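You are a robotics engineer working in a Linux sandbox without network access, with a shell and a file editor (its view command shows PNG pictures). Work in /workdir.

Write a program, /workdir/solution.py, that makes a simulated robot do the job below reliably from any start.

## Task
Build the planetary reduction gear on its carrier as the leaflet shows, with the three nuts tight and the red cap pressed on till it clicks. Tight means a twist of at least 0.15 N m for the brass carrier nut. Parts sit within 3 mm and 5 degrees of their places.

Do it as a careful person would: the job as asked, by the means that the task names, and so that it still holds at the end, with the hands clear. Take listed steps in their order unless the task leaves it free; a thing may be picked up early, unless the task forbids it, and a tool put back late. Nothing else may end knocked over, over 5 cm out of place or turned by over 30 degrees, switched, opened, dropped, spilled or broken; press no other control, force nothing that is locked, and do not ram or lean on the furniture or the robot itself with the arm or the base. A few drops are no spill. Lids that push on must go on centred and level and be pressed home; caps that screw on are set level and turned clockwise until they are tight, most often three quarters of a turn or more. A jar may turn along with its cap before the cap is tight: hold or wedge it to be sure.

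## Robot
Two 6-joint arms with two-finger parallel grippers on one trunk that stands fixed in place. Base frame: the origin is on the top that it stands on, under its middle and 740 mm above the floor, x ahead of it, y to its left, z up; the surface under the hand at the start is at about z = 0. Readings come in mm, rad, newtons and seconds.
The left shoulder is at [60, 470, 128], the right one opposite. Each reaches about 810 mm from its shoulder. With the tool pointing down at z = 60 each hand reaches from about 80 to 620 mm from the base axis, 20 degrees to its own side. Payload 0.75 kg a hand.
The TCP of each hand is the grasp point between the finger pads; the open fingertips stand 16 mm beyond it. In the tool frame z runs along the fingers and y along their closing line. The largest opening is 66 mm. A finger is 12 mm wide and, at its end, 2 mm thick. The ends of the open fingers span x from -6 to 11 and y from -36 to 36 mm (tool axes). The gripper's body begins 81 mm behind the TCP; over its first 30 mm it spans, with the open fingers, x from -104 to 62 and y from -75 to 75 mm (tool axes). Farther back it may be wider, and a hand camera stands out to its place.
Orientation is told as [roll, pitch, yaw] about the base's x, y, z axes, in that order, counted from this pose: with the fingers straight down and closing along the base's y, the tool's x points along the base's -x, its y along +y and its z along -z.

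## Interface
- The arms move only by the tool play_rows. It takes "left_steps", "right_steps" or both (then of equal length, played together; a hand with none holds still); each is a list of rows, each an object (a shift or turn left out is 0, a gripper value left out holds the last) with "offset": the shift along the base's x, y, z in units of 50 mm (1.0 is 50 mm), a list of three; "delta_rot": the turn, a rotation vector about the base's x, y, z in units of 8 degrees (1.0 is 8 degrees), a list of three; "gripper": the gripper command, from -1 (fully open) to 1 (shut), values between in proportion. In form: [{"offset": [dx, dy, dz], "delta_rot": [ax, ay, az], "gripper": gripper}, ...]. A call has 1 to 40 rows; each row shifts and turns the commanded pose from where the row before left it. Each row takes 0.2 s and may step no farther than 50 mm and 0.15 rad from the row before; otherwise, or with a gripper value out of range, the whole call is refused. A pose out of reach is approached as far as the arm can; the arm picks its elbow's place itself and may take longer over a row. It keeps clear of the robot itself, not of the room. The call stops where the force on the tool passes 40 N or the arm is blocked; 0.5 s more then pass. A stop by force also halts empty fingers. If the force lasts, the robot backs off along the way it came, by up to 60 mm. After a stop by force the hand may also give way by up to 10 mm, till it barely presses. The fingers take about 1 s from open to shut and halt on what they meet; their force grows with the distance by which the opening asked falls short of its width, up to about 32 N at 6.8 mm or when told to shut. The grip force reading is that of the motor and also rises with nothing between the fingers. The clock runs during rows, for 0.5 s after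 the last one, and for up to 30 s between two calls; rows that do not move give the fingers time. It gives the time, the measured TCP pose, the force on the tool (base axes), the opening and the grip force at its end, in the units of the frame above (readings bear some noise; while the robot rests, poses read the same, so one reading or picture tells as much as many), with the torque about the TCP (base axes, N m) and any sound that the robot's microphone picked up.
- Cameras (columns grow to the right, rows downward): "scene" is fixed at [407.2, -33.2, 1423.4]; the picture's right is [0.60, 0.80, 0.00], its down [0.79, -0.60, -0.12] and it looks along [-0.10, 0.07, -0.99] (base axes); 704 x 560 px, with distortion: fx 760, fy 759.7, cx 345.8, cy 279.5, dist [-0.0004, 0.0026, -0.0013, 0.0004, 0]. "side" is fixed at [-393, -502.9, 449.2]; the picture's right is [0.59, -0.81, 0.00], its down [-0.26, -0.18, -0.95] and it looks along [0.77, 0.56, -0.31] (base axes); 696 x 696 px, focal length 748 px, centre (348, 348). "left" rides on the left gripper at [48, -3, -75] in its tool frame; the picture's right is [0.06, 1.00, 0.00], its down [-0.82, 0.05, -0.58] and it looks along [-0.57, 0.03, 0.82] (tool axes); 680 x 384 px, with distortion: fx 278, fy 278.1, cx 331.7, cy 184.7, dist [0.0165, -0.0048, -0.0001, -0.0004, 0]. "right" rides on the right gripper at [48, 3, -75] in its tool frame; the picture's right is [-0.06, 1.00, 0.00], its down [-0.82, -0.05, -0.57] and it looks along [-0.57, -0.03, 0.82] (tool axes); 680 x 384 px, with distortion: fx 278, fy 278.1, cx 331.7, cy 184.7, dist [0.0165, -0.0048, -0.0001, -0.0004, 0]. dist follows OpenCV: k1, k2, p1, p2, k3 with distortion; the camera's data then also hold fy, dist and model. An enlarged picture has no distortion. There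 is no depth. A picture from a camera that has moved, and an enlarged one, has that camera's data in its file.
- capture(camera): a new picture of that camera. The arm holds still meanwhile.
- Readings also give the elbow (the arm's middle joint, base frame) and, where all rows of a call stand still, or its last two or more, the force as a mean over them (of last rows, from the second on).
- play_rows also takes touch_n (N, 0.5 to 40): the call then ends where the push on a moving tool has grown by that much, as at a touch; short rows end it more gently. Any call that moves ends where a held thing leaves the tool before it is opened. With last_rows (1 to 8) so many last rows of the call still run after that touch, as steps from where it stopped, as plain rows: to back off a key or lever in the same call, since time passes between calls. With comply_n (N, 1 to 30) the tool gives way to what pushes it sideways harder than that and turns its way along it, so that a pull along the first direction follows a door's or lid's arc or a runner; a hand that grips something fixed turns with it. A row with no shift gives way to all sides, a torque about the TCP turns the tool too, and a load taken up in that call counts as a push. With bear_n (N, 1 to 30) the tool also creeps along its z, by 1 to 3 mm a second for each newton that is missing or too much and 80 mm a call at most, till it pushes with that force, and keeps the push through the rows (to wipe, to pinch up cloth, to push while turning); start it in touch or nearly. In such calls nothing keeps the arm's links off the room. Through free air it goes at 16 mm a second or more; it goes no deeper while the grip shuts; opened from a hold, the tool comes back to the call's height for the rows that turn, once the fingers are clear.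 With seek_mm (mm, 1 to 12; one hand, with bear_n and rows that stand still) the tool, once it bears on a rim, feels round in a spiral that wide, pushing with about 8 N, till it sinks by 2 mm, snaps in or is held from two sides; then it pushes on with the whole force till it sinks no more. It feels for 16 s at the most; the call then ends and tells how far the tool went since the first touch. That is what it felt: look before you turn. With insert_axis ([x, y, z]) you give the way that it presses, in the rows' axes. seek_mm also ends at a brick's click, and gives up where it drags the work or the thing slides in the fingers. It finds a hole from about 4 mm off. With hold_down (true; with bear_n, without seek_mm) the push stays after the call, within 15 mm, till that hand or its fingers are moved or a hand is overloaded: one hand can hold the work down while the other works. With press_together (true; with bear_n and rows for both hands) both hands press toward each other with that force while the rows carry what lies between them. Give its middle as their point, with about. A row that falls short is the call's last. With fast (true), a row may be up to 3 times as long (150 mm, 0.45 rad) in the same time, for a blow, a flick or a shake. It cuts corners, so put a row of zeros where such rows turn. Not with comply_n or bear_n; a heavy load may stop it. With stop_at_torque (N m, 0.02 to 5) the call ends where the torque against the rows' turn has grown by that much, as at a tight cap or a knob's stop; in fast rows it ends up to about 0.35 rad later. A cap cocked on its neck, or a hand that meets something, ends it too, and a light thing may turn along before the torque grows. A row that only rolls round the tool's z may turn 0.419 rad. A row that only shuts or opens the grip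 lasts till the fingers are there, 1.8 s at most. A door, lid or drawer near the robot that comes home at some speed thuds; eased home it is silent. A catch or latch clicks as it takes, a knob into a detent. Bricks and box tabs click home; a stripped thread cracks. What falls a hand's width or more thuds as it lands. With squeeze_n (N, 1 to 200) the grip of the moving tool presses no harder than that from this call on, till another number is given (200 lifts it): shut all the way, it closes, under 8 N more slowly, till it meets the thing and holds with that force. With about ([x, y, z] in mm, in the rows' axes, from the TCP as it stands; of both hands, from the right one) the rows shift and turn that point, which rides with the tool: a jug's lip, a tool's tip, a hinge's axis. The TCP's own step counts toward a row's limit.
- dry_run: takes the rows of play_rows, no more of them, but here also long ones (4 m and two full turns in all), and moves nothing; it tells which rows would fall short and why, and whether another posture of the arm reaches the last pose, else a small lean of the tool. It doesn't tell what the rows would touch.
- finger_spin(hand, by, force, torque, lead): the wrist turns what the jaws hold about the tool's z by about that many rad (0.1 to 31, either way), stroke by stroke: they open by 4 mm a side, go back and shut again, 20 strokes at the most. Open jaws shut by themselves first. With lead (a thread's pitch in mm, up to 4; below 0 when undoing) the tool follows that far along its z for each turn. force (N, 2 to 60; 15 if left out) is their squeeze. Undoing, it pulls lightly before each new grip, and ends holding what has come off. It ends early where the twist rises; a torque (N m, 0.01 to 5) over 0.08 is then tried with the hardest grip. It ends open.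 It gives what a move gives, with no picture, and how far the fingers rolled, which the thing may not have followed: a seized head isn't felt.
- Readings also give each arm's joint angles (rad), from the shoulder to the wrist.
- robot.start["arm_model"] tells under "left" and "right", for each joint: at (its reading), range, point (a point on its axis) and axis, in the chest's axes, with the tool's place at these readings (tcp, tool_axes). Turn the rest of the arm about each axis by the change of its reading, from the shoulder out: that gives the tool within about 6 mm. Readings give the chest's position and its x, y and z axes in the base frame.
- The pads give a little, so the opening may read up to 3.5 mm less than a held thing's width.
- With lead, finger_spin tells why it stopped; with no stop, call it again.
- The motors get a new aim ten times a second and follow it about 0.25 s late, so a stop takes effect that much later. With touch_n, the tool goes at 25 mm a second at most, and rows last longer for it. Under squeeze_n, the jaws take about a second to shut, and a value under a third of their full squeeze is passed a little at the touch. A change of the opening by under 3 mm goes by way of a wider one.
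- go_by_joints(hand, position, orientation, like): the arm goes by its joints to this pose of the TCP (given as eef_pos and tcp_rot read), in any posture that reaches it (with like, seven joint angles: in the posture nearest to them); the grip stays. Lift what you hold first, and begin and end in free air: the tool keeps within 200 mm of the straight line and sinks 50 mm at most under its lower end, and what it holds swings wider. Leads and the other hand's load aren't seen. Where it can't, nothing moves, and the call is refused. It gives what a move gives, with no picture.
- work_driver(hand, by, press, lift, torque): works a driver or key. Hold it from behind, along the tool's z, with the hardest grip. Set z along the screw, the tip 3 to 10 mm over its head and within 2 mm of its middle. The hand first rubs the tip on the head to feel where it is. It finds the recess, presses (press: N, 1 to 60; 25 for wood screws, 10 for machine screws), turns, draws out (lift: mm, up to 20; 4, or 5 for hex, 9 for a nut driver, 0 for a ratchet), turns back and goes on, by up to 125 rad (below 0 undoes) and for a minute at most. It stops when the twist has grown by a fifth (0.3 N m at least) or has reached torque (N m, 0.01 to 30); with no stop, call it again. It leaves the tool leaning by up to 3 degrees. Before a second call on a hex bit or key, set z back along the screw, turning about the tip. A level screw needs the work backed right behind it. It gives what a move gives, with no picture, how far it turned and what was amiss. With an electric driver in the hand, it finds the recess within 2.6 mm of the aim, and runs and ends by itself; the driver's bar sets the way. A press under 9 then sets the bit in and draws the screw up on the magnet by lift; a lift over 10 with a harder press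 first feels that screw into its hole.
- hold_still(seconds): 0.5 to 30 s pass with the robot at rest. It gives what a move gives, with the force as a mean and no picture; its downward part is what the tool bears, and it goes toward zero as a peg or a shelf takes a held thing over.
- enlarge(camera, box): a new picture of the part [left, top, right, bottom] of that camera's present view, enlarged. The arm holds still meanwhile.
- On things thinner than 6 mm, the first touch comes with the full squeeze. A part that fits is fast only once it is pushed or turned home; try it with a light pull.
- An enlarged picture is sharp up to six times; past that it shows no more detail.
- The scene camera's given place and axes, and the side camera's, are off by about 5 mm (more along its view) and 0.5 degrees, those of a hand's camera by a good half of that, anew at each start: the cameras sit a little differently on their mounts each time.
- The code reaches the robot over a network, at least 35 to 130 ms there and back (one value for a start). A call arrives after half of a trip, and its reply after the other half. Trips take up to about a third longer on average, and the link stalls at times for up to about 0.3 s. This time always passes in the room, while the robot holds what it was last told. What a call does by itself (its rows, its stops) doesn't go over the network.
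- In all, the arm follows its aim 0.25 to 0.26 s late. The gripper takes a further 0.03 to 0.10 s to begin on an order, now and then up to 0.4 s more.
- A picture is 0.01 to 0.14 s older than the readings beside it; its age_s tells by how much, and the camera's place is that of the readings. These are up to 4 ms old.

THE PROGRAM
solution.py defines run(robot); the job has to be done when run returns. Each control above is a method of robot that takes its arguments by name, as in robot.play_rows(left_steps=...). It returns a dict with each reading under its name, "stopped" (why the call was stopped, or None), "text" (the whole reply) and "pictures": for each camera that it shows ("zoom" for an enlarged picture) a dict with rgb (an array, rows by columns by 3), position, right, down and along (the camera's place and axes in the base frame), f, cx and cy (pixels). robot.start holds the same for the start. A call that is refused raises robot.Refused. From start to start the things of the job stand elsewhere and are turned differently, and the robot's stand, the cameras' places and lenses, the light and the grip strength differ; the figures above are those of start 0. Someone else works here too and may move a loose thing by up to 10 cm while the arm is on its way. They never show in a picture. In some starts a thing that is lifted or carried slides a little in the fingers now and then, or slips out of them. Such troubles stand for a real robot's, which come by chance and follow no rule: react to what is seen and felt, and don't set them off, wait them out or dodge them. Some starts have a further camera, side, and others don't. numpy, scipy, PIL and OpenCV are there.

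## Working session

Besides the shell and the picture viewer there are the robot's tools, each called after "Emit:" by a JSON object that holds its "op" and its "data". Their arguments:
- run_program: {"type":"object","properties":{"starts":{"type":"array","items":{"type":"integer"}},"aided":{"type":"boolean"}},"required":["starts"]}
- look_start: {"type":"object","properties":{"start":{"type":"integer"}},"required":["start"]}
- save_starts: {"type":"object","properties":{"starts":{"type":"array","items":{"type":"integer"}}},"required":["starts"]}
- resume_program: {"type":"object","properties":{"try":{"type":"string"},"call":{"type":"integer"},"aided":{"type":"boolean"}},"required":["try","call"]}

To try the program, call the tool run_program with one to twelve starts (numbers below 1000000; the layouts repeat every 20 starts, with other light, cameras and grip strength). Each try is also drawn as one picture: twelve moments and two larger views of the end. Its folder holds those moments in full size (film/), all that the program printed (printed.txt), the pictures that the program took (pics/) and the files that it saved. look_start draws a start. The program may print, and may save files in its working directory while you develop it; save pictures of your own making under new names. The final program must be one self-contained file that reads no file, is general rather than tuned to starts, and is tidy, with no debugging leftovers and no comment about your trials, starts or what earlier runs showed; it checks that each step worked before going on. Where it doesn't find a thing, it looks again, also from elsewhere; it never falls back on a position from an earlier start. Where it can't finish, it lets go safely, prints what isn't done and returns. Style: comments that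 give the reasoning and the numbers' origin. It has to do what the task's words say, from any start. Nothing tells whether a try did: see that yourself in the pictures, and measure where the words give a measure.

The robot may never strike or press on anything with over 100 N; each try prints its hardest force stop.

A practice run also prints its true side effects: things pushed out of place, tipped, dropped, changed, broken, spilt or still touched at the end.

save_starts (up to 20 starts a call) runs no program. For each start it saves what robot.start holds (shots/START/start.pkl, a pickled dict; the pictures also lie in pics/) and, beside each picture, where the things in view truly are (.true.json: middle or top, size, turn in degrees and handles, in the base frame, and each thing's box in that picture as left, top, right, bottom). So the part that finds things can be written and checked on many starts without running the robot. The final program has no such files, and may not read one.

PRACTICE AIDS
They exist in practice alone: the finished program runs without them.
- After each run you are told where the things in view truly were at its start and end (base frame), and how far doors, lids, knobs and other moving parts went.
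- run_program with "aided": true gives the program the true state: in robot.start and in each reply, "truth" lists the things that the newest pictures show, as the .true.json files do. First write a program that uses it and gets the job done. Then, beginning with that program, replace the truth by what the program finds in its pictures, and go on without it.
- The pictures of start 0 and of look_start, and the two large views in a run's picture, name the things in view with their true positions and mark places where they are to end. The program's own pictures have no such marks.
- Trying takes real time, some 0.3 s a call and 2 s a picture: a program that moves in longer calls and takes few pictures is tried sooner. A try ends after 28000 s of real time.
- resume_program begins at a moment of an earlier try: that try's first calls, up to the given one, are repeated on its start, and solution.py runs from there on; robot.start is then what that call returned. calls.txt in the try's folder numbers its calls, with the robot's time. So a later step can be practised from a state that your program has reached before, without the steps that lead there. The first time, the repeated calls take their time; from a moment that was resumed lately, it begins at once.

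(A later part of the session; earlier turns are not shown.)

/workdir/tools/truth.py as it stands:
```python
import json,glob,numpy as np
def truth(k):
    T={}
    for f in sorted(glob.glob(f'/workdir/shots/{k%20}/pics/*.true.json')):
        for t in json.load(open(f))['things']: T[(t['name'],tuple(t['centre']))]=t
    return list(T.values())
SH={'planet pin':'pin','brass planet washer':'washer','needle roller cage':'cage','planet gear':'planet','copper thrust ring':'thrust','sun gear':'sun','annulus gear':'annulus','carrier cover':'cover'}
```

```bash
cd /workdir; cat src/i_work.py
```

```text
# --------------------------------------------------------------------------------------------
# Handwork: taking, setting down, fitting, tightening and pressing, each with its check
# --------------------------------------------------------------------------------------------

def on_axis(view, kind, T, height=0.2, tilt=0.005):
    """Fits a part that sits on a pin, stud or shaft at about T."""
    doubt = spread((0.6, 0.6, height), (tilt, tilt, 0.1))
    fits = [view.fit(kind.shape, inv(view.T) @ spun, doubt, 5 + 30 * tilt) for spun in spins(kind, T)]
    return Sighting(kind, view, max(fits, key=lambda fit: fit.score))


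def look_at_carrier(bench, arm, centre, size):
    """A picture that is placed by the carrier in it, and what takes the true frame to the arm's own.
    The gears that show in it are measured anew, as fitting one part may turn the others."""
    view = look(arm, centre, size)
    hide(view, bench, arm, CARRIER)
    fit = view.fit(CARRIER, inv(view.T) @ bench.carrier, spread(0.6, 0.0015), 4)
    drift = view.T @ fit.T @ inv(bench.carrier) if fit.score > 0.3 else np.eye(4)
    DEV.note('  carrier', 'v%d' % view.n, fit.score, fit.share, step_between(bench.carrier, view.T @ fit.T) * (1, 1, 1, 57, 57, 57)); DEV.mark(view, 'carrier', view.T @ fit.T, '%.2f' % fit.score)  #dev
    view.T = inv(drift) @ view.T
    DEV.anchor(view)  #dev
    for gear in bench.seated(SUN, PLANET) if not bench.seated(ANNULUS) else []:
        hide(view, bench, arm, gear)
        seen = on_axis(view, gear.kind, gear.T)
        DEV.note('  gear', gear.kind.name, seen.score, seen.share, step_between(gear.T, seen.T) * (1, 1, 1, 57, 57, 57))  #dev
        if seen.score > 0.45 and seen.share > 0.3:
            gear.T = pose((*seen.T[:2, 3], gear.T[2, 3]), about_z(heading(seen.T[:, 0])))
            DEV.mark(view, gear.kind.name, gear.T)  #dev
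    hide(view, bench, arm)
    return view, drift


def held_fit(view, arm):
    """The best account of the part in the fingers, and its merit. It may have slid or swung between
    them, but not across them; what matches far from its last place is more likely the background."""
    kind, fits = arm.held, []
    for swing in (0, 0.25, -0.25, 0.5, -0.5):
        from_tips = pose(R=about_y(swing)) @ pose(-TIP) @ arm.hold
        doubt = spread((2.5, 1, 2.5), (0.03, 0.1, 0.03), from_tips) + spread(0, (0, 0, 0.1))
        spun = spins(kind, inv(arm.mount) @ pose(TIP) @ from_tips, True)
        slides = [(*view.slide(kind.shape, T, 7 * view.f / T[2, 3], 3), T) for T in spun]
        starts = [shifted(view, T, shift) for _, shift, T in sorted(slides, key=lambda slide: -slide[0])[:3]]
        for T in [view.fit(kind.shape, T, doubt, 8).T for T in starts] + [spun[len(spun) // 2]]:
            fit = view.fit(kind.shape, T, doubt, 4)
            shift = apply(arm.mount @ fit.T, kind.middle) - apply(pose(TIP) @ from_tips, kind.middle)
            fits.append((fit.quality - 0.2 * abs(swing) - 0.012 * np.linalg.norm(shift * (1, 2.5, 1)), fit))
        merit, fit = max(fits, key=lambda found: found[0])
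        if merit > 0.5:
            break
    return merit, fit


def check_hold(bench, arm):
    """Measures how the part sits in the fingers."""
    kind = arm.held
    if not arm.has_it:
        raise Setback(f'the {kind.name} is not in the fingers')
    view = look(arm, apply(arm.tool() @ arm.hold, kind.middle), 26 + max(2 * kind.radius, kind.height))
    hide(view, bench)
    if kind is CAP:
        view.keep_red()
    merit, fit = held_fit(view, arm)
    DEV.note('  hold', 'v%d' % view.n, kind.name, fit.score, fit.weakest, merit, step_between(arm.hold, arm.mount @ fit.T) * (1, 1, 1, 57, 57, 57)); DEV.mark(view, kind.name, view.T @ fit.T, 'hold %.2f' % fit.score)  #dev
    if merit > 0.18:
        arm.hold = arm.mount @ fit.T


def pick_up(bench, part, arm, G, hold):
    """Takes a loose part, if a last look finds it much as it was planned."""
    kind = part.kind
    with bench.trying(G):
        bench.travel(arm, lookout(bench, part, G), WIDEST)
    view = look(arm, part.middle, 40 + max(2 * kind.radius, kind.height))
    bench.parts.remove(part)
    hide(view, bench)
    seen = identify(bench, view, [kind], part.middle, expected=part.T)
    if seen is None or seen.quality < 0.55:
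        seen = identify(bench, view, [kind] + rivals(kind), part.middle, expected=part.T)
    if seen is None or seen.kind is not kind or bench.is_mirage(seen):
        bench.lost.append((kind, part.middle))
        raise Setback(f'the {kind.name} is no longer where it was')
    part = bench.enter(kind, seen.T)

    def change(other, other_hold):
        step, alike = step_between(G, other), other_hold[:3, 2] @ hold[:3, 2] > 0.995
        return 8 * step[3:] @ step[3:] if alike and np.linalg.norm(step[3:]) < 0.45 and np.linalg.norm(step[:3]) < 25 else np.inf

    cost, grasp = best_grasp(bench, [part], [arm], change)
    if grasp is None:
        raise Setback(f'the {kind.name} lies otherwise than it seemed')
    G, hold, opening = grasp[2:]
    DEV.note('grasp', arm.side, kind.name, cost, opening, 'tilt', math.acos(-G[2, 2]) / DEG, 'slant', math.atan2(hold[0, 2], -hold[2, 2]) / DEG, arm.solve(G))  #dev
    above = moved(G, upward(G) * (arm.tool()[2, 3] - G[2, 3] - 5) / upward(G)[2])
    with bench.trying(G):
        arm.move(above, 15, opening=opening)
        arm.move(moved(G, 8 * upward(G)), 12)
        arm.settle(G, 1.2, 2)
        arm.grip(0)
        DEV.note('  shut', arm.width, arm.miss(G))  #dev
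        if arm.width < 3:
            bench.misses.append(part)
        if not -6 < arm.width - kind.span(hold) < 4:
            raise Setback(f'the fingers did not close on the {kind.name}')
    bench.parts.remove(part)
    if kind in PEGGED and abs(part.T[2, 3] - PEG_TOP) < 3:
        bench.pegs.append(Ring(part.T, 0, 0.72 * kind.radius, BOARD_TOP - PEG_TOP, 0))
    # Closing centres the part between the fingers, whatever the arm's own error is.
    error = inv(arm.tool()) @ G
    arm.held, arm.hold = kind, moved(error, -apply(error, TIP)[1] * Y) @ hold
    arm.bear(kind.weight)
    arm.move(moved(arm.tool(), 16 * upward(G)), 8)


def let_go(bench, arm, opening=None):
    """Opens the fingers, no wider than they have to, and rises clear."""
    arm.relax()
    arm.grip(opening or (arm.held.span(arm.hold) if arm.held else arm.width) + 6)
    arm.held = None
    rise(bench, arm)


def rise(bench, arm):
    G = arm.tool()
    top = raised(G, DISC_TOP + 54 if bench.over_carrier(G[:3, 3], 25) else 54)
    if top[2, 3] > G[2, 3] + 1:
        arm.move(moved(G, (top[2, 3] - G[2, 3]) / upward(G)[2] * upward(G)), 12)


def set_down(bench, arm, T, level):
    """Leaves the part on a clear spot, for another grasp or the other hand."""
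    kind = arm.held
    G, lift = placing(kind, T, arm.hold, level + 0.5)
    with bench.trying(G):
        bench.travel(arm, moved(G, (lift + 14) * Z))
        check_hold(bench, arm)
        axis = arm.tool()[:3, :3] @ arm.hold[:3, 2]
        T = pose(T[:3, 3], align(axis, T[:3, 2]) @ arm.tool()[:3, :3] @ arm.hold[:3, :3])
        planned, (G, lift) = G, placing(kind, T, arm.hold, level + 0.5)
        if np.linalg.norm(step_between(planned, G)[3:]) > 0.2:
            raise Setback(f'the {kind.name} has swung in the fingers')
        arm.move(moved(G, (lift + 5) * Z), 8)
        arm.move(moved(G, (lift or -1.2) * Z), 4, free=False)
        DEV.note('set down', arm.side, T[:3, 3], T[:3, 2], lift, arm.miss(G))  #dev
        if arm.miss(G)[2] > lift + 3:
            raise Setback(f'something is under the {kind.name}')
    bench.enter(kind, moved(T, arm.miss(G) * (1, 1, 0)))
    let_go(bench, arm)


def wiggle(arm, G, size):
    """Two small circles, with a twist to and fro that lets teeth and holes find each other."""
    T, path = G @ arm.hold, []
    for angle in np.linspace(0, 4 * np.pi, 17)[1:]:
        reach = size * min(angle / np.pi, (4 * np.pi - angle) / 1.5, 1)
        twist = 1.3 * reach / arm.held.radius * math.sin(1.5 * angle) * (arm.held in (PLANET, ANNULUS, COVER))
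        path.append(arm.solve(moved(T, polar(reach, angle)) @ pose(R=about_z(twist)) @ inv(arm.hold)))
    arm.follow(path, free=False)


def lower(arm, G, catches, lift):
    """Lets the part down in stages that end just past each place where it may catch. The arm
    gives by 1 mm to the newton, so a part that catches is only touched. Tells whether it got down."""
    end = lift or -1.2
    stages = [height - 3.5 for height in catches]
    stages += list(np.linspace(stages[-1], end, int((stages[-1] - end) / 12) + 2)[1:])
    for stage in stages:
        for size in (0, 2, 3, 4):
            if size:
                wiggle(arm, moved(G, (arm.miss(G)[2] - 3.5) * Z), size)
            arm.move(moved(G, stage * Z), 5, free=False)
            DEV.note('  stage', stage, size, arm.miss(moved(G, stage * Z)))  #dev
            if arm.miss(G)[2] < max(stage, 0) + 2:
                break
        else:
            return False
    return True


def insert(bench, arm, seat, T):
    """Brings the part in the hand into its seat and lets go."""
    kind, catch = seat.kind, seat.catches[0]
    planned = T @ inv(arm.hold)
    bench.travel(arm, moved(planned, (catch + 11) * Z))
    for listener in bench.arms:
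        listener.heard = ''
    DEV.note('insert', arm.side, kind.name, 'tilt', math.acos(-planned[2, 2]) / DEG, arm.q, arm.miss(moved(planned, (catch + 11) * Z)))  #dev
    for _ in range(3):
        check_hold(bench, arm)
        _, drift = look_at_carrier(bench, arm, (bench.carrier[:3, 3] + T[:3, 3]) / 2 + 20 * Z, 120)
        T = min(seat.poses(bench), key=lambda other: np.linalg.norm(step_between(planned @ arm.hold, other)[3:]))
        G, lift = placing(kind, drift @ T, arm.hold, seat.floor)
        if np.linalg.norm(step_between(planned, G)[3:]) > 0.25 or not np.isfinite(arm.strain(G)):
            raise Setback(f'the {kind.name} has turned in the fingers')
        arm.settle(moved(G, (catch + 3.5) * Z), 0.7)
        home = lower(arm, G, seat.catches, lift)
        if home and kind in (SUN, PLANET, ANNULUS, COVER):  # these can tip in the fingers if they catch
            check_hold(bench, arm)
            off = step_between(drift @ T, arm.tool() @ arm.hold)
            home = off[2] + np.hypot(*off[3:5]) * kind.radius / 2 < 3.5
            DEV.note('  home', home, off * (1, 1, 1, 57, 57, 57))  #dev
        if home:
            return T
        arm.move(moved(G, (catch + 11) * Z), 6)
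    bench.spurned.append(planned)
    raise Setback(f'the {kind.name} does not go into its place')


def over_seat(bench, arm, seat, T):
    """What a picture shows of a part that should be at T, or has stuck above it."""
    kind = seat.kind
    view, _ = look_at_carrier(bench, arm, apply(T, kind.middle), 80 + 1.3 * kind.radius)
    if kind is CAP:
        view.keep_red()
    found = [on_axis(view, kind, T, 2, 0.03)]
    if found[0].score < 0.55:
        found += [on_axis(view, kind, moved(T, height * Z), 2, 0.12) for height in np.arange(3, seat.catches[0] + 5, 4)]
    seen = max(found, key=lambda s: s.score - 0.12 * (s is not found[0]))
    DEV.note('confirm', 'v%d' % view.n, kind.name, seen.score, seen.share, len(found), step_between(T, seen.T) * (1, 1, 1, 57, 57, 57)); DEV.mark(view, kind.name, seen.T, 'seated %.2f' % seen.score)  #dev
    return seen


def confirm(bench, arm, seat, T):
    """Enters a part that has left the fingers over its seat: as seated only if it is seen to be.
    A doubt is settled by a second look from another side."""
    def stuck(seen):
        off = step_between(T, seen.T)
        return off[2] > 3 or np.hypot(*off[3:5]) > 6 * DEG

    kind, seen = seat.kind, over_seat(bench, arm, seat, T)
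    if seen.score < 0.45 or stuck(seen):
        yaw = heading(arm.tool()[:3, :3] @ -X)
        aside = vantage(bench, bench.fitter, seen.middle, 170, (yaw + 1.5, yaw - 1.5, yaw + 3))
        if aside is not None:
            part = bench.enter(kind, seen.T)
            bench.travel(bench.fitter, aside, WIDEST)
            bench.parts.remove(part)
            seen = max(seen, over_seat(bench, bench.fitter, seat, T), key=lambda s: s.score)
    if seen.score < 0.33:
        bench.lost.append((kind, T[:3, 3]))
        raise Setback(f'the {kind.name} is not in its place')
    if stuck(seen):
        bench.enter(kind, seen.T)
        raise Setback(f'the {kind.name} has stuck on its way down')
    seen = on_axis(seen.view, kind, T)
    return bench.enter(kind, pose((*seen.T[:2, 3], T[2, 3]), about_z(heading(seen.T[:, 0]))), seat)


LEAD = 1.25 / (2 * np.pi)  # of the studs' thread, in mm to the rad
NUT_SEAT = 28.5            # the cover's top face, over the disc
TWIST = 0.22               # N m: well over the 0.15 that is asked, and less than makes the fingers walk off
NUT_OPENING = 33.0         # the fingers turn back clear of the nut, and of the shaft beside it
WRIST = 2.75               # how far the last joint is turned either way; it ends at 3.05


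def stroke(arm, T, motion, *arguments):
    """Turns the nut at T by a motion of the arm. Gives its new pose, and whether the twist rose."""
    start, met = arm.q[5], False
    try:
        motion(*arguments, stop_at_torque=TWIST)
    except Setback as setback:
        met = 'torque' in str(setback)
        if not met:
            raise
    turned = arm.q[5] - start
    DEV.note('  stroke', T[2, 3] - DISC_TOP, turned, met, arm.reply[arm.side + '_wrist_torque'], arm.width, arm.miss(T))  #dev
    return pose(T[:3, 3] - turned * LEAD * Z, about_z(-turned) @ T[:3, :3]), met


def start_thread(arm, T):
    """A first turn with a light push, while the nut is still held level. Gives its new pose."""
    T = pose(T[:3, 3], about_z(heading((arm.tool() @ arm.hold)[:, 0])))
    with contextlib.suppress(Setback):  # it may have caught all the same, so it must not be lifted
        arm.bear(-2)
        arm.follow([arm.q], free=False)
        T, _ = stroke(arm, T, arm.roll, WRIST - arm.q[5], 0)
    return T


def take_nut(arm, nut, point, spin):
    """Sets the open fingers round a nut, with this point of the tool on its axis and the wrist near
    spin. Their tips stay 3 mm over the cover's hub."""
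    turns = [about_z(heading(nut.T[:, 0]) + k * 60 * DEG) @ DOWN for k in range(6)]
    G = min((pose(nut.T[:3, 3] + 12.5 * Z - R @ point, R) for R in turns), key=lambda G: abs(arm.solve(G)[5] - spin))
    if abs(arm.solve(G)[5] - arm.q[5]) > 0.05 or arm.width < NUT_OPENING - 3:
        arm.roll(arm.solve(G)[5] - arm.q[5], NUT_OPENING)
    if np.linalg.norm(arm.miss(G) * (1, 1, 0.6)) > 1.2:
        arm.settle(G, 1.3, 2)


def see_nut(bench, arm, nut):
    """Measures a nut on its stud. Counting the turns tells its height better, unless it has slipped."""
    view = look(arm, nut.middle, 48)
    hide(view, bench, but=nut)
    for height in nut.T[2, 3], *(DISC_TOP + np.linspace(NUT_SEAT, THREAD_START, 4)):
        seen = on_axis(view, NUT, pose((*nut.T[:2, 3], height), nut.T[:3, :3]), 1, 0.01)
        DEV.note('  nut', 'v%d' % view.n, seen.score, apply(inv(bench.carrier), seen.T[:3, 3]), nut.T[2, 3] - DISC_TOP); DEV.mark(view, 'nut', seen.T, '%.2f' % seen.score)  #dev
        if seen.score > 0.5:
            slipped = abs(seen.T[2, 3] - nut.T[2, 3]) > 0.9
            nut.T = pose((*seen.T[:2, 3], (seen if slipped else nut).T[2, 3]), about_z(heading(seen.T[:, 0])))
            return


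def tighten(bench, nut):
    """Spins a nut down by the wrist alone till it nears the cover, then twists it slowly. It is
    tight when it sits on the cover and a fresh grip meets the full twist almost at once."""
    arm, seat, met = bench.fitter, DISC_TOP + NUT_SEAT, False
    if np.linalg.norm(arm.miss(nut.T)[:2]) > 5:
        above = [raised(pose(nut.T[:3, 3], about_z(yaw) @ DOWN), DISC_TOP + 62) for yaw in range(6)]
        bench.travel(arm, min(above, key=lambda G: abs(arm.solve(G)[5])), NUT_OPENING)
    for _ in range(20):
        free = (nut.T[2, 3] - seat - 0.2) / LEAD
        if free > 1 and not met:
            take_nut(arm, nut, TIP * Z, 0.35 - WRIST)
            nut.T, met = stroke(arm, nut.T, arm.roll, min(free, WRIST - arm.q[5]), 0)
            continue
        arm.relax()
        take_nut(arm, nut, TIP, min(arm.q[5], 0.5))
        see_nut(bench, arm, nut)
        if nut.T[2, 3] > DISC_TOP + THREAD_START - 1.5:
            nut.seat = None
            raise Setback('the nut has not caught on the thread')
        met = False
        if nut.T[2, 3] < seat + 1.3:
            take_nut(arm, nut, TIP, arm.q[5])
            arm.grip(0)
            if arm.width < NUT.width - 6:
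                nut.seat = None
                raise Setback('the nut is not on its stud')
            start = arm.q[5]
            nut.T, met = stroke(arm, nut.T, arm.twist, 1.6)
            nut.T[2, 3] = max(nut.T[2, 3], seat)
            if met and arm.q[5] - start < 0.7:
                return let_go(bench, arm, NUT_OPENING)
    raise Setback('the nut does not get tight')


def press_home(bench, cap):
    """Presses on the cap with shut fingers, a little harder each time, till it clicks."""
    arm, solids = bench.fitter, bench.solids(without=cap)
    top = apply(cap.T, CAP.height * Z)
    poses = [pose(top - R @ TIP, R) for R in (about_z(k * 30 * DEG) @ DOWN for k in range(12))]
    G = min(poses, key=lambda G: effort(bench, arm, G) + crowding(solids, G, 0) + abs(arm.solve(G)[5] - arm.q[5]))
    bench.travel(arm, moved(G, 14 * Z))
    arm.grip(0)
    arm.settle(moved(G, 3 * Z), 1.5, 2)
    arm.move(moved(G, -1.5 * Z), 4, free=False)
    touch = arm.solve(G)
    for force in (8, 14, 19, 24, 29):  # it clicks at about 14 N
        arm.bear(-force)
        arm.follow([touch] * 2, free=False)
        DEV.note('  press', force, arm.miss(G), arm.reply[arm.side + '_contact_force'], arm.heard)  #dev
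        if clicked(bench):
            break
    arm.relax()
    rise(bench, arm)
    if not clicked(bench):
        cap.seat = None
        raise Setback('the cap has not clicked')


def clicked(bench):
    return any(sound in arm.heard for arm in bench.arms for sound in ('snap', 'click'))
```

```bash
cd /workdir; cat src/j_job.py src/dev.py /tmp/x_survey.py tools/build.sh
```

```text
# --------------------------------------------------------------------------------------------
# The job, step by step as on the leaflet
# --------------------------------------------------------------------------------------------

def recover(bench):
    """After a setback: gets the hand clear, and finds what has fallen or been moved."""
    arm = bench.active
    if arm.held and not arm.has_it:
        bench.lost.append((arm.held, apply(arm.tool(), TIP)))
        arm.held = None
    if arm.held:
        arm.bear(arm.held.weight)
        rise(bench, arm)
    else:
        let_go(bench, arm)
    while bench.lost and not arm.held:
        kind, near = bench.lost.pop()
        search(bench, kind, near)


def persist(bench, step, *arguments, tries=6):
    """Does a step, and after each setback tries it again."""
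    for attempt in range(tries):
        try:
            if attempt:
                recover(bench)
            return step(bench, *arguments)
        except Setback as setback:
            print(f'Setback: {setback}')
            DEV.note('SETBACK', setback)  #dev
            last = setback
    raise Trouble(last)


def fit_part(bench, seat):
    """Brings a part to its seat, by way of as many spots as it needs."""
    kind, arm = seat.kind, bench.active
    for _ in range(6):
        if not arm.held:
            if not any(part.kind is kind and not part.seat for part in bench.parts):
                search(bench, kind)
            part, arm, G, hold = plan(bench, seat)
            pick_up(bench, part, arm, G, hold)
        _, put = best_put(bench, arm, seat, arm.hold, clear_spots(bench, arm, kind))
        if put is None:
            raise Trouble(f'there is nowhere to put the {kind.name}')
        T, level = put
        if level is not None:
            set_down(bench, arm, T, level)
            continue
        try:
            T = insert(bench, arm, seat, T)
        except Setback:
            # A part that slips out right over its seat may well have slid home.
            if arm.has_it or np.linalg.norm(((arm.tool() @ arm.hold) - T)[:2, 3]) > 5:
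                raise
            arm.held = None
        else:
            if kind is NUT:
                T = start_thread(arm, T)
        let_go(bench, arm, NUT_OPENING if kind is NUT else None)
        return confirm(bench, arm, seat, T)
    raise Setback(f'the {kind.name} cannot be turned upright')


def do_step(bench, seat):
    """One part of the leaflet, from wherever an earlier try has left it."""
    part = next((part for part in bench.parts if part.seat is seat), None) or fit_part(bench, seat)
    if seat.kind is NUT:
        tighten(bench, part)
    if seat.kind is CAP and not clicked(bench):
        press_home(bench, part)


def view_gears(bench):
    """A free view of all three planets, which the annulus has to meet at once."""
    centre = bench.carrier[:3, 3] + 20 * Z
    arm = bench.fitter
    T = vantage(bench, arm, centre, 190, (0, -0.8, 0.8))
    if T is not None:
        bench.travel(arm, T, WIDEST)
        look_at_carrier(bench, arm, centre, 135)


def check_kit(bench):
    find_leaflet(bench)
    take_stock(bench, tiles(bench))
    for kind in bench.missing():
        if kind is not SOCKET:
            search(bench, kind)
            break


def build(bench, done):
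    for seat in LEAFLET[len(done):]:
        DEV.step(bench, done)  #dev
        if seat.kind is ANNULUS:
            persist(bench, view_gears)
        persist(bench, do_step, seat, tries=10)
        done.append(seat)


def clear_hands(bench):
    """Puts down whatever is still held, and takes both arms out of the way."""
    arm = bench.active
    if arm.held:
        seat = Seat(arm.held, (0, 0, 0), 0, ())
        _, put = best_put(bench, arm, seat, arm.hold, clear_spots(bench, arm, arm.held), False)
        if put:
            set_down(bench, arm, *put)
    for arm in bench.arms:
        bench.park(arm)


def run(robot):
    robot = DEV.begin(robot)  #dev
    bench, done = Bench([Arm(robot, side) for side in ('left', 'right')]), []
    try:
        persist(bench, get_bearings, tries=2)
        persist(bench, check_kit, tries=3)
        build(bench, done)
        print('The gear is built: the three nuts are tight and the cap has clicked.')
    except Trouble as trouble:
        print(f'Stopped: {trouble}. Not done: ' + ', '.join(seat.kind.name for seat in LEAFLET[len(done):]))
    try:
        persist(bench, clear_hands, tries=3)
    except Trouble as trouble:
        print(f'The hands are not clear: {trouble}')
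    DEV.end()  #dev


# ---- development only ----
import pickle as _pk, time as _tm
np.set_printoptions(precision=2, suppress=True, linewidth=220)
class _Rec:
    """Wraps the robot and records every call, with pictures."""
    def __init__(s, robot):
        s._r = robot; s.start = robot.start; s.Refused = robot.Refused; s.n = 0; s.tag = ''; s.clock = robot.start['clock']
        s.f = open('log.pkl', 'wb'); s._put('start', {}, robot.start)
    def _put(s, name, kw, r):
        d = {a: b for a, b in r.items() if a != 'pictures'}
        d['pictures'] = {c: {a: (b if a != 'rgb' else cv2.imencode('.jpg', b[..., ::-1], [cv2.IMWRITE_JPEG_QUALITY, 97, cv2.IMWRITE_JPEG_SAMPLING_FACTOR, cv2.IMWRITE_JPEG_SAMPLING_FACTOR_444])[1]) for a, b in p.items()} for c, p in r.get('pictures', {}).items()}
        _pk.dump({'n': s.n, 'call': name, 'kw': kw, 'r': d, 'tag': s.tag, 'wall': _tm.time(), 'cpu': _tm.process_time()}, s.f); s.f.flush()
        s.clock = r.get('clock', s.clock)
    def __getattr__(s, name):
        fn = getattr(s._r, name)
        def call(**kw):
            r = fn(**kw); s.n += 1; s._put(name, kw, r)
            if name == 'dry_run': DEV.note('  dry', r['text'][:150] if 'short' in r['text'] else 'ok')
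            if r.get('stopped'): DEV.note('STOPPED', r['stopped'])
            for l in r.get('text', '').split('\n'):
                if 'heard' in l: DEV.note('SOUND', l[l.index('heard'):][:60])
            return r
        return call
class _Dev:
    robot = None; out = None
    def begin(s, robot):
        s.robot = _Rec(robot); s.out = open('out.txt', 'w', buffering=1); s.meta = open('views.pkl', 'wb'); s.t0 = _tm.time(); return s.robot
    def note(s, *a):
        a = [round(float(x), 2) if isinstance(x, (float, np.floating)) else x for x in a]
        if s.out: print(s.robot.n, *a, file=s.out)
        elif getattr(s, 'loud', 0): print(*a)
    def view(s, view, arm):
        if s.out: view.n = s.robot.n; _pk.dump(('view', view.n, view.T, arm.side, arm.mount, arm.width), s.meta); s.meta.flush()
    def anchor(s, view):
        if s.out: _pk.dump(('anchor', view.n, view.T), s.meta)
    def step(s, bench, done):
        s.note('==== step', len(done), LEAFLET[len(done)].kind.name, 'clock', s.robot.clock, 'wall', round(_tm.time() - s.t0), 'cpu', round(_tm.process_time()))
        s.robot.tag = '%d %s' % (len(done), LEAFLET[len(done)].kind.name)
        P = lambda L: [(p.kind.name, p.T, LEAFLET.index(p.seat) if p.seat else None) for p in L]
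        arms = [{k: v for k, v in a.__dict__.items() if k not in ('robot', 'reply', 'held', 'shunned')} for a in bench.arms]
        _pk.dump(dict(n=s.robot.n, done=len(done), arms=arms, carrier=bench.carrier, leaflet=(bench.leaflet, bench.leaflet_width), parts=P(bench.parts), sockets=P(bench.sockets), pegs=[r.__dict__ for r in bench.pegs], active=bench.arms.index(bench.active)), open('state%02d.pkl' % len(done), 'wb'))
    def restore(s, robot, path):
        st = _pk.load(open(path, 'rb')); K = {k.name: k for k in KIT}; arms = []
        for d in st['arms']:
            a = Arm.__new__(Arm); a.__dict__.update(d); a.robot = robot; a.held = None; a.shunned = Ring(pose(a.shoulder * (1, 1, 0)), 0, 117, -50, 75); arms.append(a)
        b = Bench(arms); b.carrier = st['carrier']; b.leaflet, b.leaflet_width = st.get('leaflet', (b.leaflet, b.leaflet_width)); b.active = arms[st['active']]
        for name, T, seated in st['parts'] + st['sockets']: b.enter(K[name], T, None if seated is None or seated is False else LEAFLET[seated])
        for d in st['pegs']: r = Ring.__new__(Ring); r.__dict__.update(d); b.pegs.append(r)
        return b, LEAFLET[:st['done']]
    def end(s):
        s.note('==== end clock', s.robot.clock, 'wall', round(_tm.time() - s.t0), 'cpu', round(_tm.process_time())); print('calls', s.robot.n, 'clock', s.robot.clock, 'wall', round(_tm.time() - s.t0))
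    def mark(s, view, name, T, text=''):
        if s.out: _pk.dump(('mark', view.n, name, inv(view.T) @ T, text), s.meta); s.meta.flush()
    def found(s, view, tag, found):
        d = lambda f: '%s %s t%d q%.2f s%.2f w%.1f' % (f.kind.name, np.round(f.middle, 1), math.acos(np.clip(f.T[2, 2], -1, 1)) / DEG, f.quality, f.score, f.worth)
        rest = [f for f in found[1:] if f.kind is not found[0].kind or abs(f.T[:3, 2] @ found[0].T[:3, 2]) < .9 or f.T[2, 2] * found[0].T[2, 2] < -.5 or abs(f.middle[2] - found[0].middle[2]) > 4]
        s.note(tag, 'v%d' % view.n, ' | '.join(d(f) for f in found[:1] + rest[:1]))
        if found: s.mark(view, found[0].kind.name, found[0].T, '%s %.2f' % (tag, found[0].quality))
DEV = _Dev()


def run(robot):
    robot = DEV.begin(robot)
    bench = Bench([Arm(robot, side) for side in ('left', 'right')])
    persist(bench, get_bearings, tries=2)
    robot.tag = 'survey'
    find_leaflet(bench)
    take_stock(bench, tiles(bench))
    DEV.step(bench, [])
    print('missing', [k.name for k in bench.missing()], 'odd', [(p.kind.name, p.middle.round().tolist(), int(math.acos(np.clip(p.T[2, 2], -1, 1)) / DEG)) for p in bench.parts if p.T[2, 2] < 0.98])
    DEV.end()
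#!/bin/sh
# build.sh [extra.py]: development build;  build.sh final: the tidy program
cd /workdir
if [ "$1" = final ]; then cat src/[a-z]_*.py | grep -v '#dev$' > solution.py
else cat src/[a-z]_*.py src/dev.py $1 > solution.py; fi
python -c "exec(open('solution.py').read())" && wc -l solution.py
```

```bash
cd /workdir; cat tools/lg.py; cat /tmp/s2.py | head -40; cat /tmp/t1.py; for d in runs/016_*; do echo $d $(tail -1 $d/out.txt) $(ls -la --time-style=full-iso $d/out.txt | awk '{print $7}'); done
```

```text
import pickle,cv2,numpy as np
def load(run,decode=True):
    out=[]
    with open(f'/workdir/runs/{run}/log.pkl','rb') as f:
        while True:
            try: d=pickle.load(f)
            except (EOFError,pickle.UnpicklingError): break
            out.append(d)
    last={}
    for d in out:
        if 'left_eef_pos' in d['r']: last=d['r']
        d['state']=last
    return out
def pic(d,name=None):
    ps=d['r']['pictures']
    p=dict(ps[name] if name else next(iter(ps.values())))
    p['rgb']=np.ascontiguousarray(cv2.imdecode(p['rgb'],1)[...,::-1]); return p
def pics(L): return [d for d in L[1:] if d['r'].get('pictures') and d['call'] in('capture','enlarge')]
exec(open('/workdir/tools/dv.py').read())
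from truth import truth
import time, os
def bench_of(R):
    r=Rb(); r.start=dict(R.L[0]['r']); r.start['pictures']={n:pic(R.L[0],n) for n in R.L[0]['r']['pictures']}
    b=Bench([Arm(r,x) for x in('left','right')]); f=f'/workdir/runs/{R.name}/'
    b.carrier=pickle.load(open(f+'carrier.pkl','rb')) if os.path.exists(f+'carrier.pkl') else pickle.load(open(f+'state00.pkl','rb'))['carrier']; return b
if __name__ == '__main__':
  for name in sys.argv[1:]:
    R = Run(name); k = int(name.split('start')[1]); b = bench_of(R)
    ly = [np.array(t['centre'], float) for t in truth(k) if t['name'] == 'planet pin' and t['centre'][2] < 8]
    print(name, ly); t0 = time.time(); c = 0
    for n in R.meta:
        if n < 42 or n > 300 or ' ' in R.by[n]['tag'] and int(R.by[n]['tag'].split()[0]) > 2: continue
        v = R.view(n)
        for p in ly:
            uv = v.pixel(p)
            if (uv > 20).all() and (uv < v.size - 20).all() and not v.blind[int(uv[1]), int(uv[0])] and apply(inv(v.T), p)[2] > 0:
                cl, T = streak(v, np.r_[p[:2] + (3, -4), 10.5], 12); c += 1
                ss = [s for s in lying_pins(b, v, p + (3, -4, 0), 12) if s.middle[2] < 10]
                print(n, 'scale %.1f' % v.scale(p), 'clear %.2f' % cl, T is not None and T[:2, 3] - p[:2], *['| q%.2f s%.2f %s %d' % (s.quality, s.score, s.middle - p, heading(s.T[:, 2]) / DEG) for s in ss])
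exec(open('/workdir/tools/dv.py').read())
import time
DEV.loud=1
for name in sys.argv[1:]:
    R=Run(name); b=R.bench(); V=[R.view(n) for n in R.tagged('survey')]; print(name); it=iter(V); t=time.time()
    def go_and_look(bench,point,distance,size,yaws=None): return next(it) if distance==280 else None
    take_stock(b,[0]*len(V),close_looks=9); print(time.time()-t,[k.name for k in b.missing()])
runs/016_start21 97 ==== end clock 169.8 wall 832 cpu 139 03:58:54.582422976
runs/016_start25 93 ==== end clock 170.9 wall 658 cpu 91 03:56:01.579451324
runs/016_start26 96 ==== end clock 161.9 wall 674 cpu 99 03:56:15.362416260
runs/016_start27 98 ==== end clock 177.8 wall 806 cpu 136 04:00:06.704971551
runs/016_start28 84 enter v59 cover [452.3 -32.3 28.6] t0 q0.80 s0.82 w15.5 03:50:03.234400564
runs/016_start30 101 ==== end clock 181.2 wall 787 cpu 128 03:59:49.379307379
runs/016_start31 126 ==== end clock 230.8 wall 901 cpu 140 04:00:51.505715015
runs/016_start34 99 ==== end clock 184.8 wall 843 cpu 129 03:59:04.491308862
runs/016_start35 85 ==== end clock 151.6 wall 498 cpu 49 03:54:52.682412773
runs/016_start36 106 ==== end clock 192.9 wall 872 cpu 148 04:00:23.316359202
runs/016_start38 102 ==== end clock 184.3 wall 736 cpu 100 03:58:58.154851040
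runs/016_start39 97 ==== end clock 156.9 wall 724 cpu 98 03:57:56.247413871
```

```bash
cd /workdir; cat tools/dv.py tools/v.py; grep -h leaflet runs/016_*/out.txt | cut -c1-90; tail -22 runs/016_start31/out.txt
```

```text
# offline access to a dev run: views with true poses, marks, drawing
import sys,pickle,glob; sys.path.insert(0,'/workdir/tools')
for _f in sorted(glob.glob('/workdir/src/[a-z]_*.py'))+['/workdir/src/dev.py']: exec(compile(open(_f).read(),_f,'exec'))
from lg import load,pic; from mont import mont
class Rb: pass
class Run:
    def __init__(s,name):
        s.name=name; s.L=load(name); s.meta={}; s.marks={}
        with open(f'/workdir/runs/{name}/views.pkl','rb') as f:
            while True:
                try: m=pickle.load(f)
                except (EOFError,pickle.UnpicklingError): break
                if m[0]=='view': s.meta[m[1]]=m[2:]
                elif m[0]=='mark': s.marks.setdefault(m[1],[]).append(m[2:])
        s.by={d['n']:d for d in s.L}
    def tagged(s,tag): return [n for n in s.meta if tag in s.by[n]['tag']]
    def view(s,n):
        T,side,mount,w=s.meta[n]; v=View(pic(s.by[n]),T); mask_fingers(v,mount,w); v.n=n; v.mount=mount; return v
    def bench(s):
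        r=Rb(); r.start=dict(s.L[0]['r']); r.start['pictures']={n:pic(s.L[0],n) for n in s.L[0]['r']['pictures']}
        b=Bench([Arm(r,x) for x in('left','right')]); b.carrier=pickle.load(open(f'/workdir/runs/{s.name}/carrier.pkl','rb')); return b
def draw(v,items,blind=False):
    img=v.rgb.copy()
    if blind: img[v.blind>0]=img[v.blind>0]//2+np.array([60,0,60],np.uint8)
    for k,(shape,T,text) in enumerate(items):
        c=[(0,255,0),(0,255,255),(255,0,255),(255,120,0)][k%4]; C=inv(v.T)@T
        for p in v.outline(shape,C,True)[2]: cv2.circle(img,tuple(np.round(p*16).astype(int)),9,c,-1,cv2.LINE_AA,4)
        if text: p=np.clip(v.project(C[:3,3])+(12,-12),(0,28),(560,375)); cv2.putText(img,text,tuple(p.astype(int)),0,.55,c,1,cv2.LINE_AA)
    return img
import sys; sys.path.insert(0,'/workdir/tools')
from dv import *
K={k.name:k.shape for k in KIT}; K['carrier']=CARRIER
R=Run(sys.argv[1]); cols=int(sys.argv[2]); mode=sys.argv[3]; imgs=[]
for n in map(int,sys.argv[4:]):
    v=R.view(n)
    img=draw(v,[(K[name],v.T@T,text) for name,T,text in R.marks.get(n,[])]) if mode=='m' else v.rgb.copy()
    cv2.putText(img,str(n),(4,16),0,.55,(255,255,0),1,cv2.LINE_AA); imgs.append(img)
while len(imgs)%cols: imgs.append(imgs[0]*0)
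cv2.imwrite('/workdir/view/a.png',np.vstack([np.hstack(imgs[i:i+cols]) for i in range(0,len(imgs),cols)])[...,::-1])
44 leaflet v44 0.93 0.8 [231.3   -5.72  -0.22] [0.03 1.37 0.09] [0.58 0.58 0.56 0.5  0.5  
42 leaflet v42 0.91 0.77 [235.52  -1.82  -0.3 ] [ 0.05  2.13 -0.43] [0.56 0.55 0.56 0.48 0
44 leaflet v44 0.9 0.81 [240.53 -41.4   -0.31] [ 0.12  1.86 -0.47] [0.44 0.46 0.48 0.51 0.
44 leaflet v44 0.86 0.8 [230.74  -5.49  -0.24] [0.05 1.86 0.04] [0.54 0.54 0.54 0.5  0.49 
44 leaflet v44 0.85 0.84 [240.64  -7.79   0.28] [-0.03 -2.16 -1.45] [0.54 0.54 0.47 0.47 0
44 leaflet v44 0.91 0.79 [233.3   29.13  -0.17] [-0.01  1.31  0.28] [0.38 0.38 0.54 0.55 0
44 leaflet v44 0.89 0.75 [241.4   -3.58  -0.19] [0.05 1.29 1.46] [0.57 0.57 0.57 0.57 0.51
44 leaflet v44 0.86 0.79 [239.75   3.71   0.3 ] [-0.06 -1.77  0.8 ] [0.52 0.52 0.52 0.47 0
42 leaflet v42 0.86 0.81 [232.87  -2.85   0.45] [-0.07 -1.01  0.55] [0.48 0.52 0.52 0.45 0
44 leaflet v44 0.87 0.77 [238.98 -12.85  -0.2 ] [-0.02  0.98  1.81] [0.57 0.53 0.49 0.48 0
44 leaflet v44 0.89 0.83 [244.14 -14.11   0.32] [-0.09 -1.02  0.13] [0.53 0.41 0.44 0.44 0
44 leaflet v44 0.87 0.81 [232.35  -6.06  -0.17] [0.01 0.61 0.04] [0.54 0.54 0.54 0.51 0.5 
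102 identify v102 pin [332.5  48.9  18.9] t89 q0.13 s0.24 w-1.4 | nut [352.5  43.7  22.5] t91 q0.08 s0.14 w-2.0
102 doubtful v57 nut [ 462.6 -332.5   10.5] t90 q0.27 s0.41 w0.0
105 identify v105 cage [ 458.5 -331.     9. ] t99 q0.25 s0.40 w-0.0 | nut [ 459.  -333.3   10.2] t99 q0.17 s0.30 w-0.9
105 doubtful v81 nut [236.6 491.1  22.3] t98 q0.29 s0.54 w-0.1
106   dry ok
109 identify v109 nut [236.2 493.8  22.4] t93 q0.26 s0.51 w0.1 | cage [235.5 491.4  19.9] t90 q0.20 s0.39 w-0.5
109 doubtful v48 nut [227.8  94.5  22.4] t93 q0.30 s0.60 w-0.1
111 identify v111 pin [222.6 107.6  21.4] t90 q0.14 s0.28 w-1.1 | nut [226.5  93.2  21.6] t101 q0.12 s0.23 w-1.5
111 doubtful v84 nut [103.9 500.2  10.3] t99 q0.34 s0.69 w-0.3
112   dry ok
114 identify v114 nut [113.2 495.3  14. ] t99 q0.26 s0.48 w0.1 | pin [109.6 491.3   5.9] t91 q0.15 s0.28 w-1.1
114 doubtful v61 nut [ 296.8 -342.1   10.6] t103 q0.28 s0.54 w-0.3
115   dry ok
118 identify v118 pin [ 311.  -330.9    4.1] t90 q0.15 s0.28 w-1.0 | cap [ 301.8 -348.4   11.7] t88 q0.11 s0.22 w-1.2
118 doubtful v84 nut [219.4 292.9  10.4] t100 q0.31 s0.62 w-0.4
121 identify v121 cage [214.3 293.3  10.1] t88 q0.07 s0.14 w-1.8 | nut [212.5 280.7  10.7] t94 q0.06 s0.12 w-2.2
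121 doubtful v66 nut [297.5 210.3  22.6] t97 q0.26 s0.50 w-0.4
123 identify v123 nut [308.3 211.3  22.9] t93 q0.25 s0.48 w-0.0 | cage [295.2 209.1  20.7] t93 q0.21 s0.41 w-0.5
123 doubtful v59 nut [ 365.4 -275.4   10.2] t87 q0.31 s0.61 w-0.5
126 identify v126 pin [ 378.1 -274.7    6. ] t89 q0.11 s0.22 w-1.5 | nut [ 381.1 -287.8    7.9] t91 q0.09 s0.16 w-1.9
126 ==== step 0 pin clock 230.8 wall 901 cpu 140
126 ==== end clock 230.8 wall 901 cpu 140
```

```bash
cd /workdir; free -m; cat /sys/fs/cgroup/memory.max /sys/fs/cgroup/memory.peak /sys/fs/cgroup/memory.events 2>/dev/null; dmesg 2>/dev/null | tail -5; ps aux --sort=-rss | head -5; df -h . | tail -1; du -sh runs; ls -la --time-style=full-iso runs/016_start28
```

```text
               total        used        free      shared  buff/cache   available
Mem:            3984         356        3599          13         251        3628
Swap:              0           0           0
USER       PID %CPU %MEM    VSZ   RSS TTY      STAT START   TIME COMMAND
root         1  0.3  0.3  67292 14176 ?        S<Ll Dec23   1:33 /process_api --firecracker-init --addr 0.0.0.0:2024 --max-ws-buffer-size 32768 --block-local-connections --log-vsock-port 5002 --control-vsock-port 5001 --listen-vsock-port 2024 --tcp-readiness-only --auth-required
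agent     6973  0.0  0.1   7112  4224 ?        R    04:02   0:00 ps aux --sort=-rss
agent      444  0.0  0.0   6124  3648 ?        Ss   Dec23   0:00 bash /dev/fd/3
/dev/vda        252G  3.2G   78G   4% /
1.6G	runs
total 5744
drwxr-xr-x  4 agent agent    4096 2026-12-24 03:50:53.010402664 +0000 .
drwxr-xr-x 56 agent agent    4096 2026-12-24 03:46:41.158392041 +0000 ..
-rw-r--r--  1 agent agent    1603 1970-01-01 00:00:00.000000000 +0000 calls.txt
drwxr-xr-x  2 agent agent    4096 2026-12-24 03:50:51.918402618 +0000 film
-rw-r--r--  1 agent agent 1219278 1970-01-01 00:00:00.000000000 +0000 film.png
-rw-r--r--  1 agent agent 4487655 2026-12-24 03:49:36.554399439 +0000 log.pkl
-rw-r--r--  1 agent agent    1484 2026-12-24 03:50:03.234400564 +0000 out.txt
drwxr-xr-x  2 agent agent    4096 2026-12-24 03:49:36.486807894 +0000 pics
-rw-r--r--  1 agent agent       0 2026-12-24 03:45:50.852061008 +0000 printed.txt
-rw-r--r--  1 agent agent  121027 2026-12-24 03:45:50.291615357 +0000 solution.py
-rw-r--r--  1 agent agent   18346 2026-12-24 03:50:03.234400564 +0000 views.pkl
```

```bash
cd /workdir; grep -h "==== end" runs/015_*/out.txt; grep -E "enter" runs/016_start31/out.txt | cut -c1-90; sed -n '/enter.*socket/,$p' runs/016_start31/out.txt | grep -E "doubtful|identify" | head -8 | cut -c1-150; ls shots/11/pics shots/31 2>/dev/null
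```

```text
688 ==== end clock 1287.0 wall 3100 cpu 176
546 ==== end clock 981.5 wall 1780 cpu 302
708 ==== end clock 1376.2 wall 3071 cpu 170
767 ==== end clock 1485.8 wall 3300 cpu 160
84 enter v70 annulus [448.2 327.9  22.3] t0 q0.81 s0.86 w16.2
84 enter v59 cover [452.4 -38.   28. ] t0 q0.73 s0.75 w13.4
84 enter v68 sun [280.6 252.7  29.1] t0 q0.72 s0.75 w11.2
84 enter v78 planet [344.3 471.1  20.9] t0 q0.88 s0.91 w10.7
84 enter v81 planet [263.3 495.6  20.5] t0 q0.87 s0.91 w10.4
84 enter v66 planet [200.4 234.3   8.2] t0 q0.86 s0.90 w9.9
84 enter v52 thrust ring [470.7  83.   22.8] t0 q0.66 s0.70 w7.5
84 enter v68 cage [264.1 350.9  19.4] t0 q0.70 s0.74 w6.8
84 enter v59 washer [344.7 -66.2  21.4] t0 q0.66 s0.70 w6.3
84 enter v48 socket [281.2  -7.4  15.7] t0 q0.80 s0.83 w6.2
84 enter v48 socket [281.5 -65.   15.9] t0 q0.79 s0.83 w6.1
84 enter v59 washer [ 345.4 -124.1   21.2] t0 q0.63 s0.68 w6.0
84 enter v61 socket [ 280.9 -123.7   16.2] t0 q0.84 s0.87 w6.0
84 enter v78 cage [438.1 454.8  19.8] t0 q0.64 s0.72 w5.6
84 enter v59 nut [ 434.2 -134.2   21.6] t0 q0.71 s0.75 w5.4
84 enter v52 cap [ 574.4 -171.     5.9] t0 q0.71 s0.83 w4.5
84 enter v63 nut [ 277.6 -180.    20.8] t0 q0.68 s0.72 w4.3
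84 enter v57 pin [ 454.3 -224.1   29.7] t0 q0.64 s0.73 w3.4
87 enter v87 washer [345.5  -8.   20.9] t0 q0.75 s0.80 w8.9
90 enter v90 cage [213.1 314.1   7.4] t87 q0.60 s0.65 w4.0
93 enter v93 pin [ 268.6 -228.2   28.5] t1 q0.66 s0.70 w4.3
96 enter v96 pin [191.4  64.6   3.7] t89 q0.54 s0.70 w3.2
84 doubtful v48 washer [350.5  -8.3  13.1] t0 q0.64 s0.72 w5.7
87 identify v87 washer [345.5  -8.   20.9] t0 q0.75 s0.80 w8.9 | pin [337.6  -8.   30.6] t0 q0.46 s0.50 w2.1
87 doubtful v84 cage [215.1 313.3   8.8] t90 q0.59 s0.66 w3.4
90 identify v90 cage [213.1 314.1   7.4] t87 q0.60 s0.65 w4.0 | nut [214.9 309.   15.5] t93 q0.38 s0.54 w1.5
90 doubtful v61 pin [ 269.9 -227.7   29.6] t0 q0.54 s0.63 w2.8
93 identify v93 pin [ 268.6 -228.2   28.5] t1 q0.66 s0.70 w4.3 | nut [ 274.  -228.1   22.4] t0 q0.19 s0.22 w-0.7
93 doubtful v46 pin [189.8  64.    6. ] t90 q0.59 s0.60 w2.8
96 identify v96 pin [191.4  64.6   3.7] t89 q0.54 s0.70 w3.2 | cage [193.9  71.   10.4] t86 q0.16 s0.32 w-1.1
shots/11/pics:
000_left.json
000_left.png
000_left.true.json
000_right.json
000_right.png
000_right.true.json
000_scene.json
000_scene.png
000_scene.true.json
000_side.json
000_side.png
000_side.true.json
```

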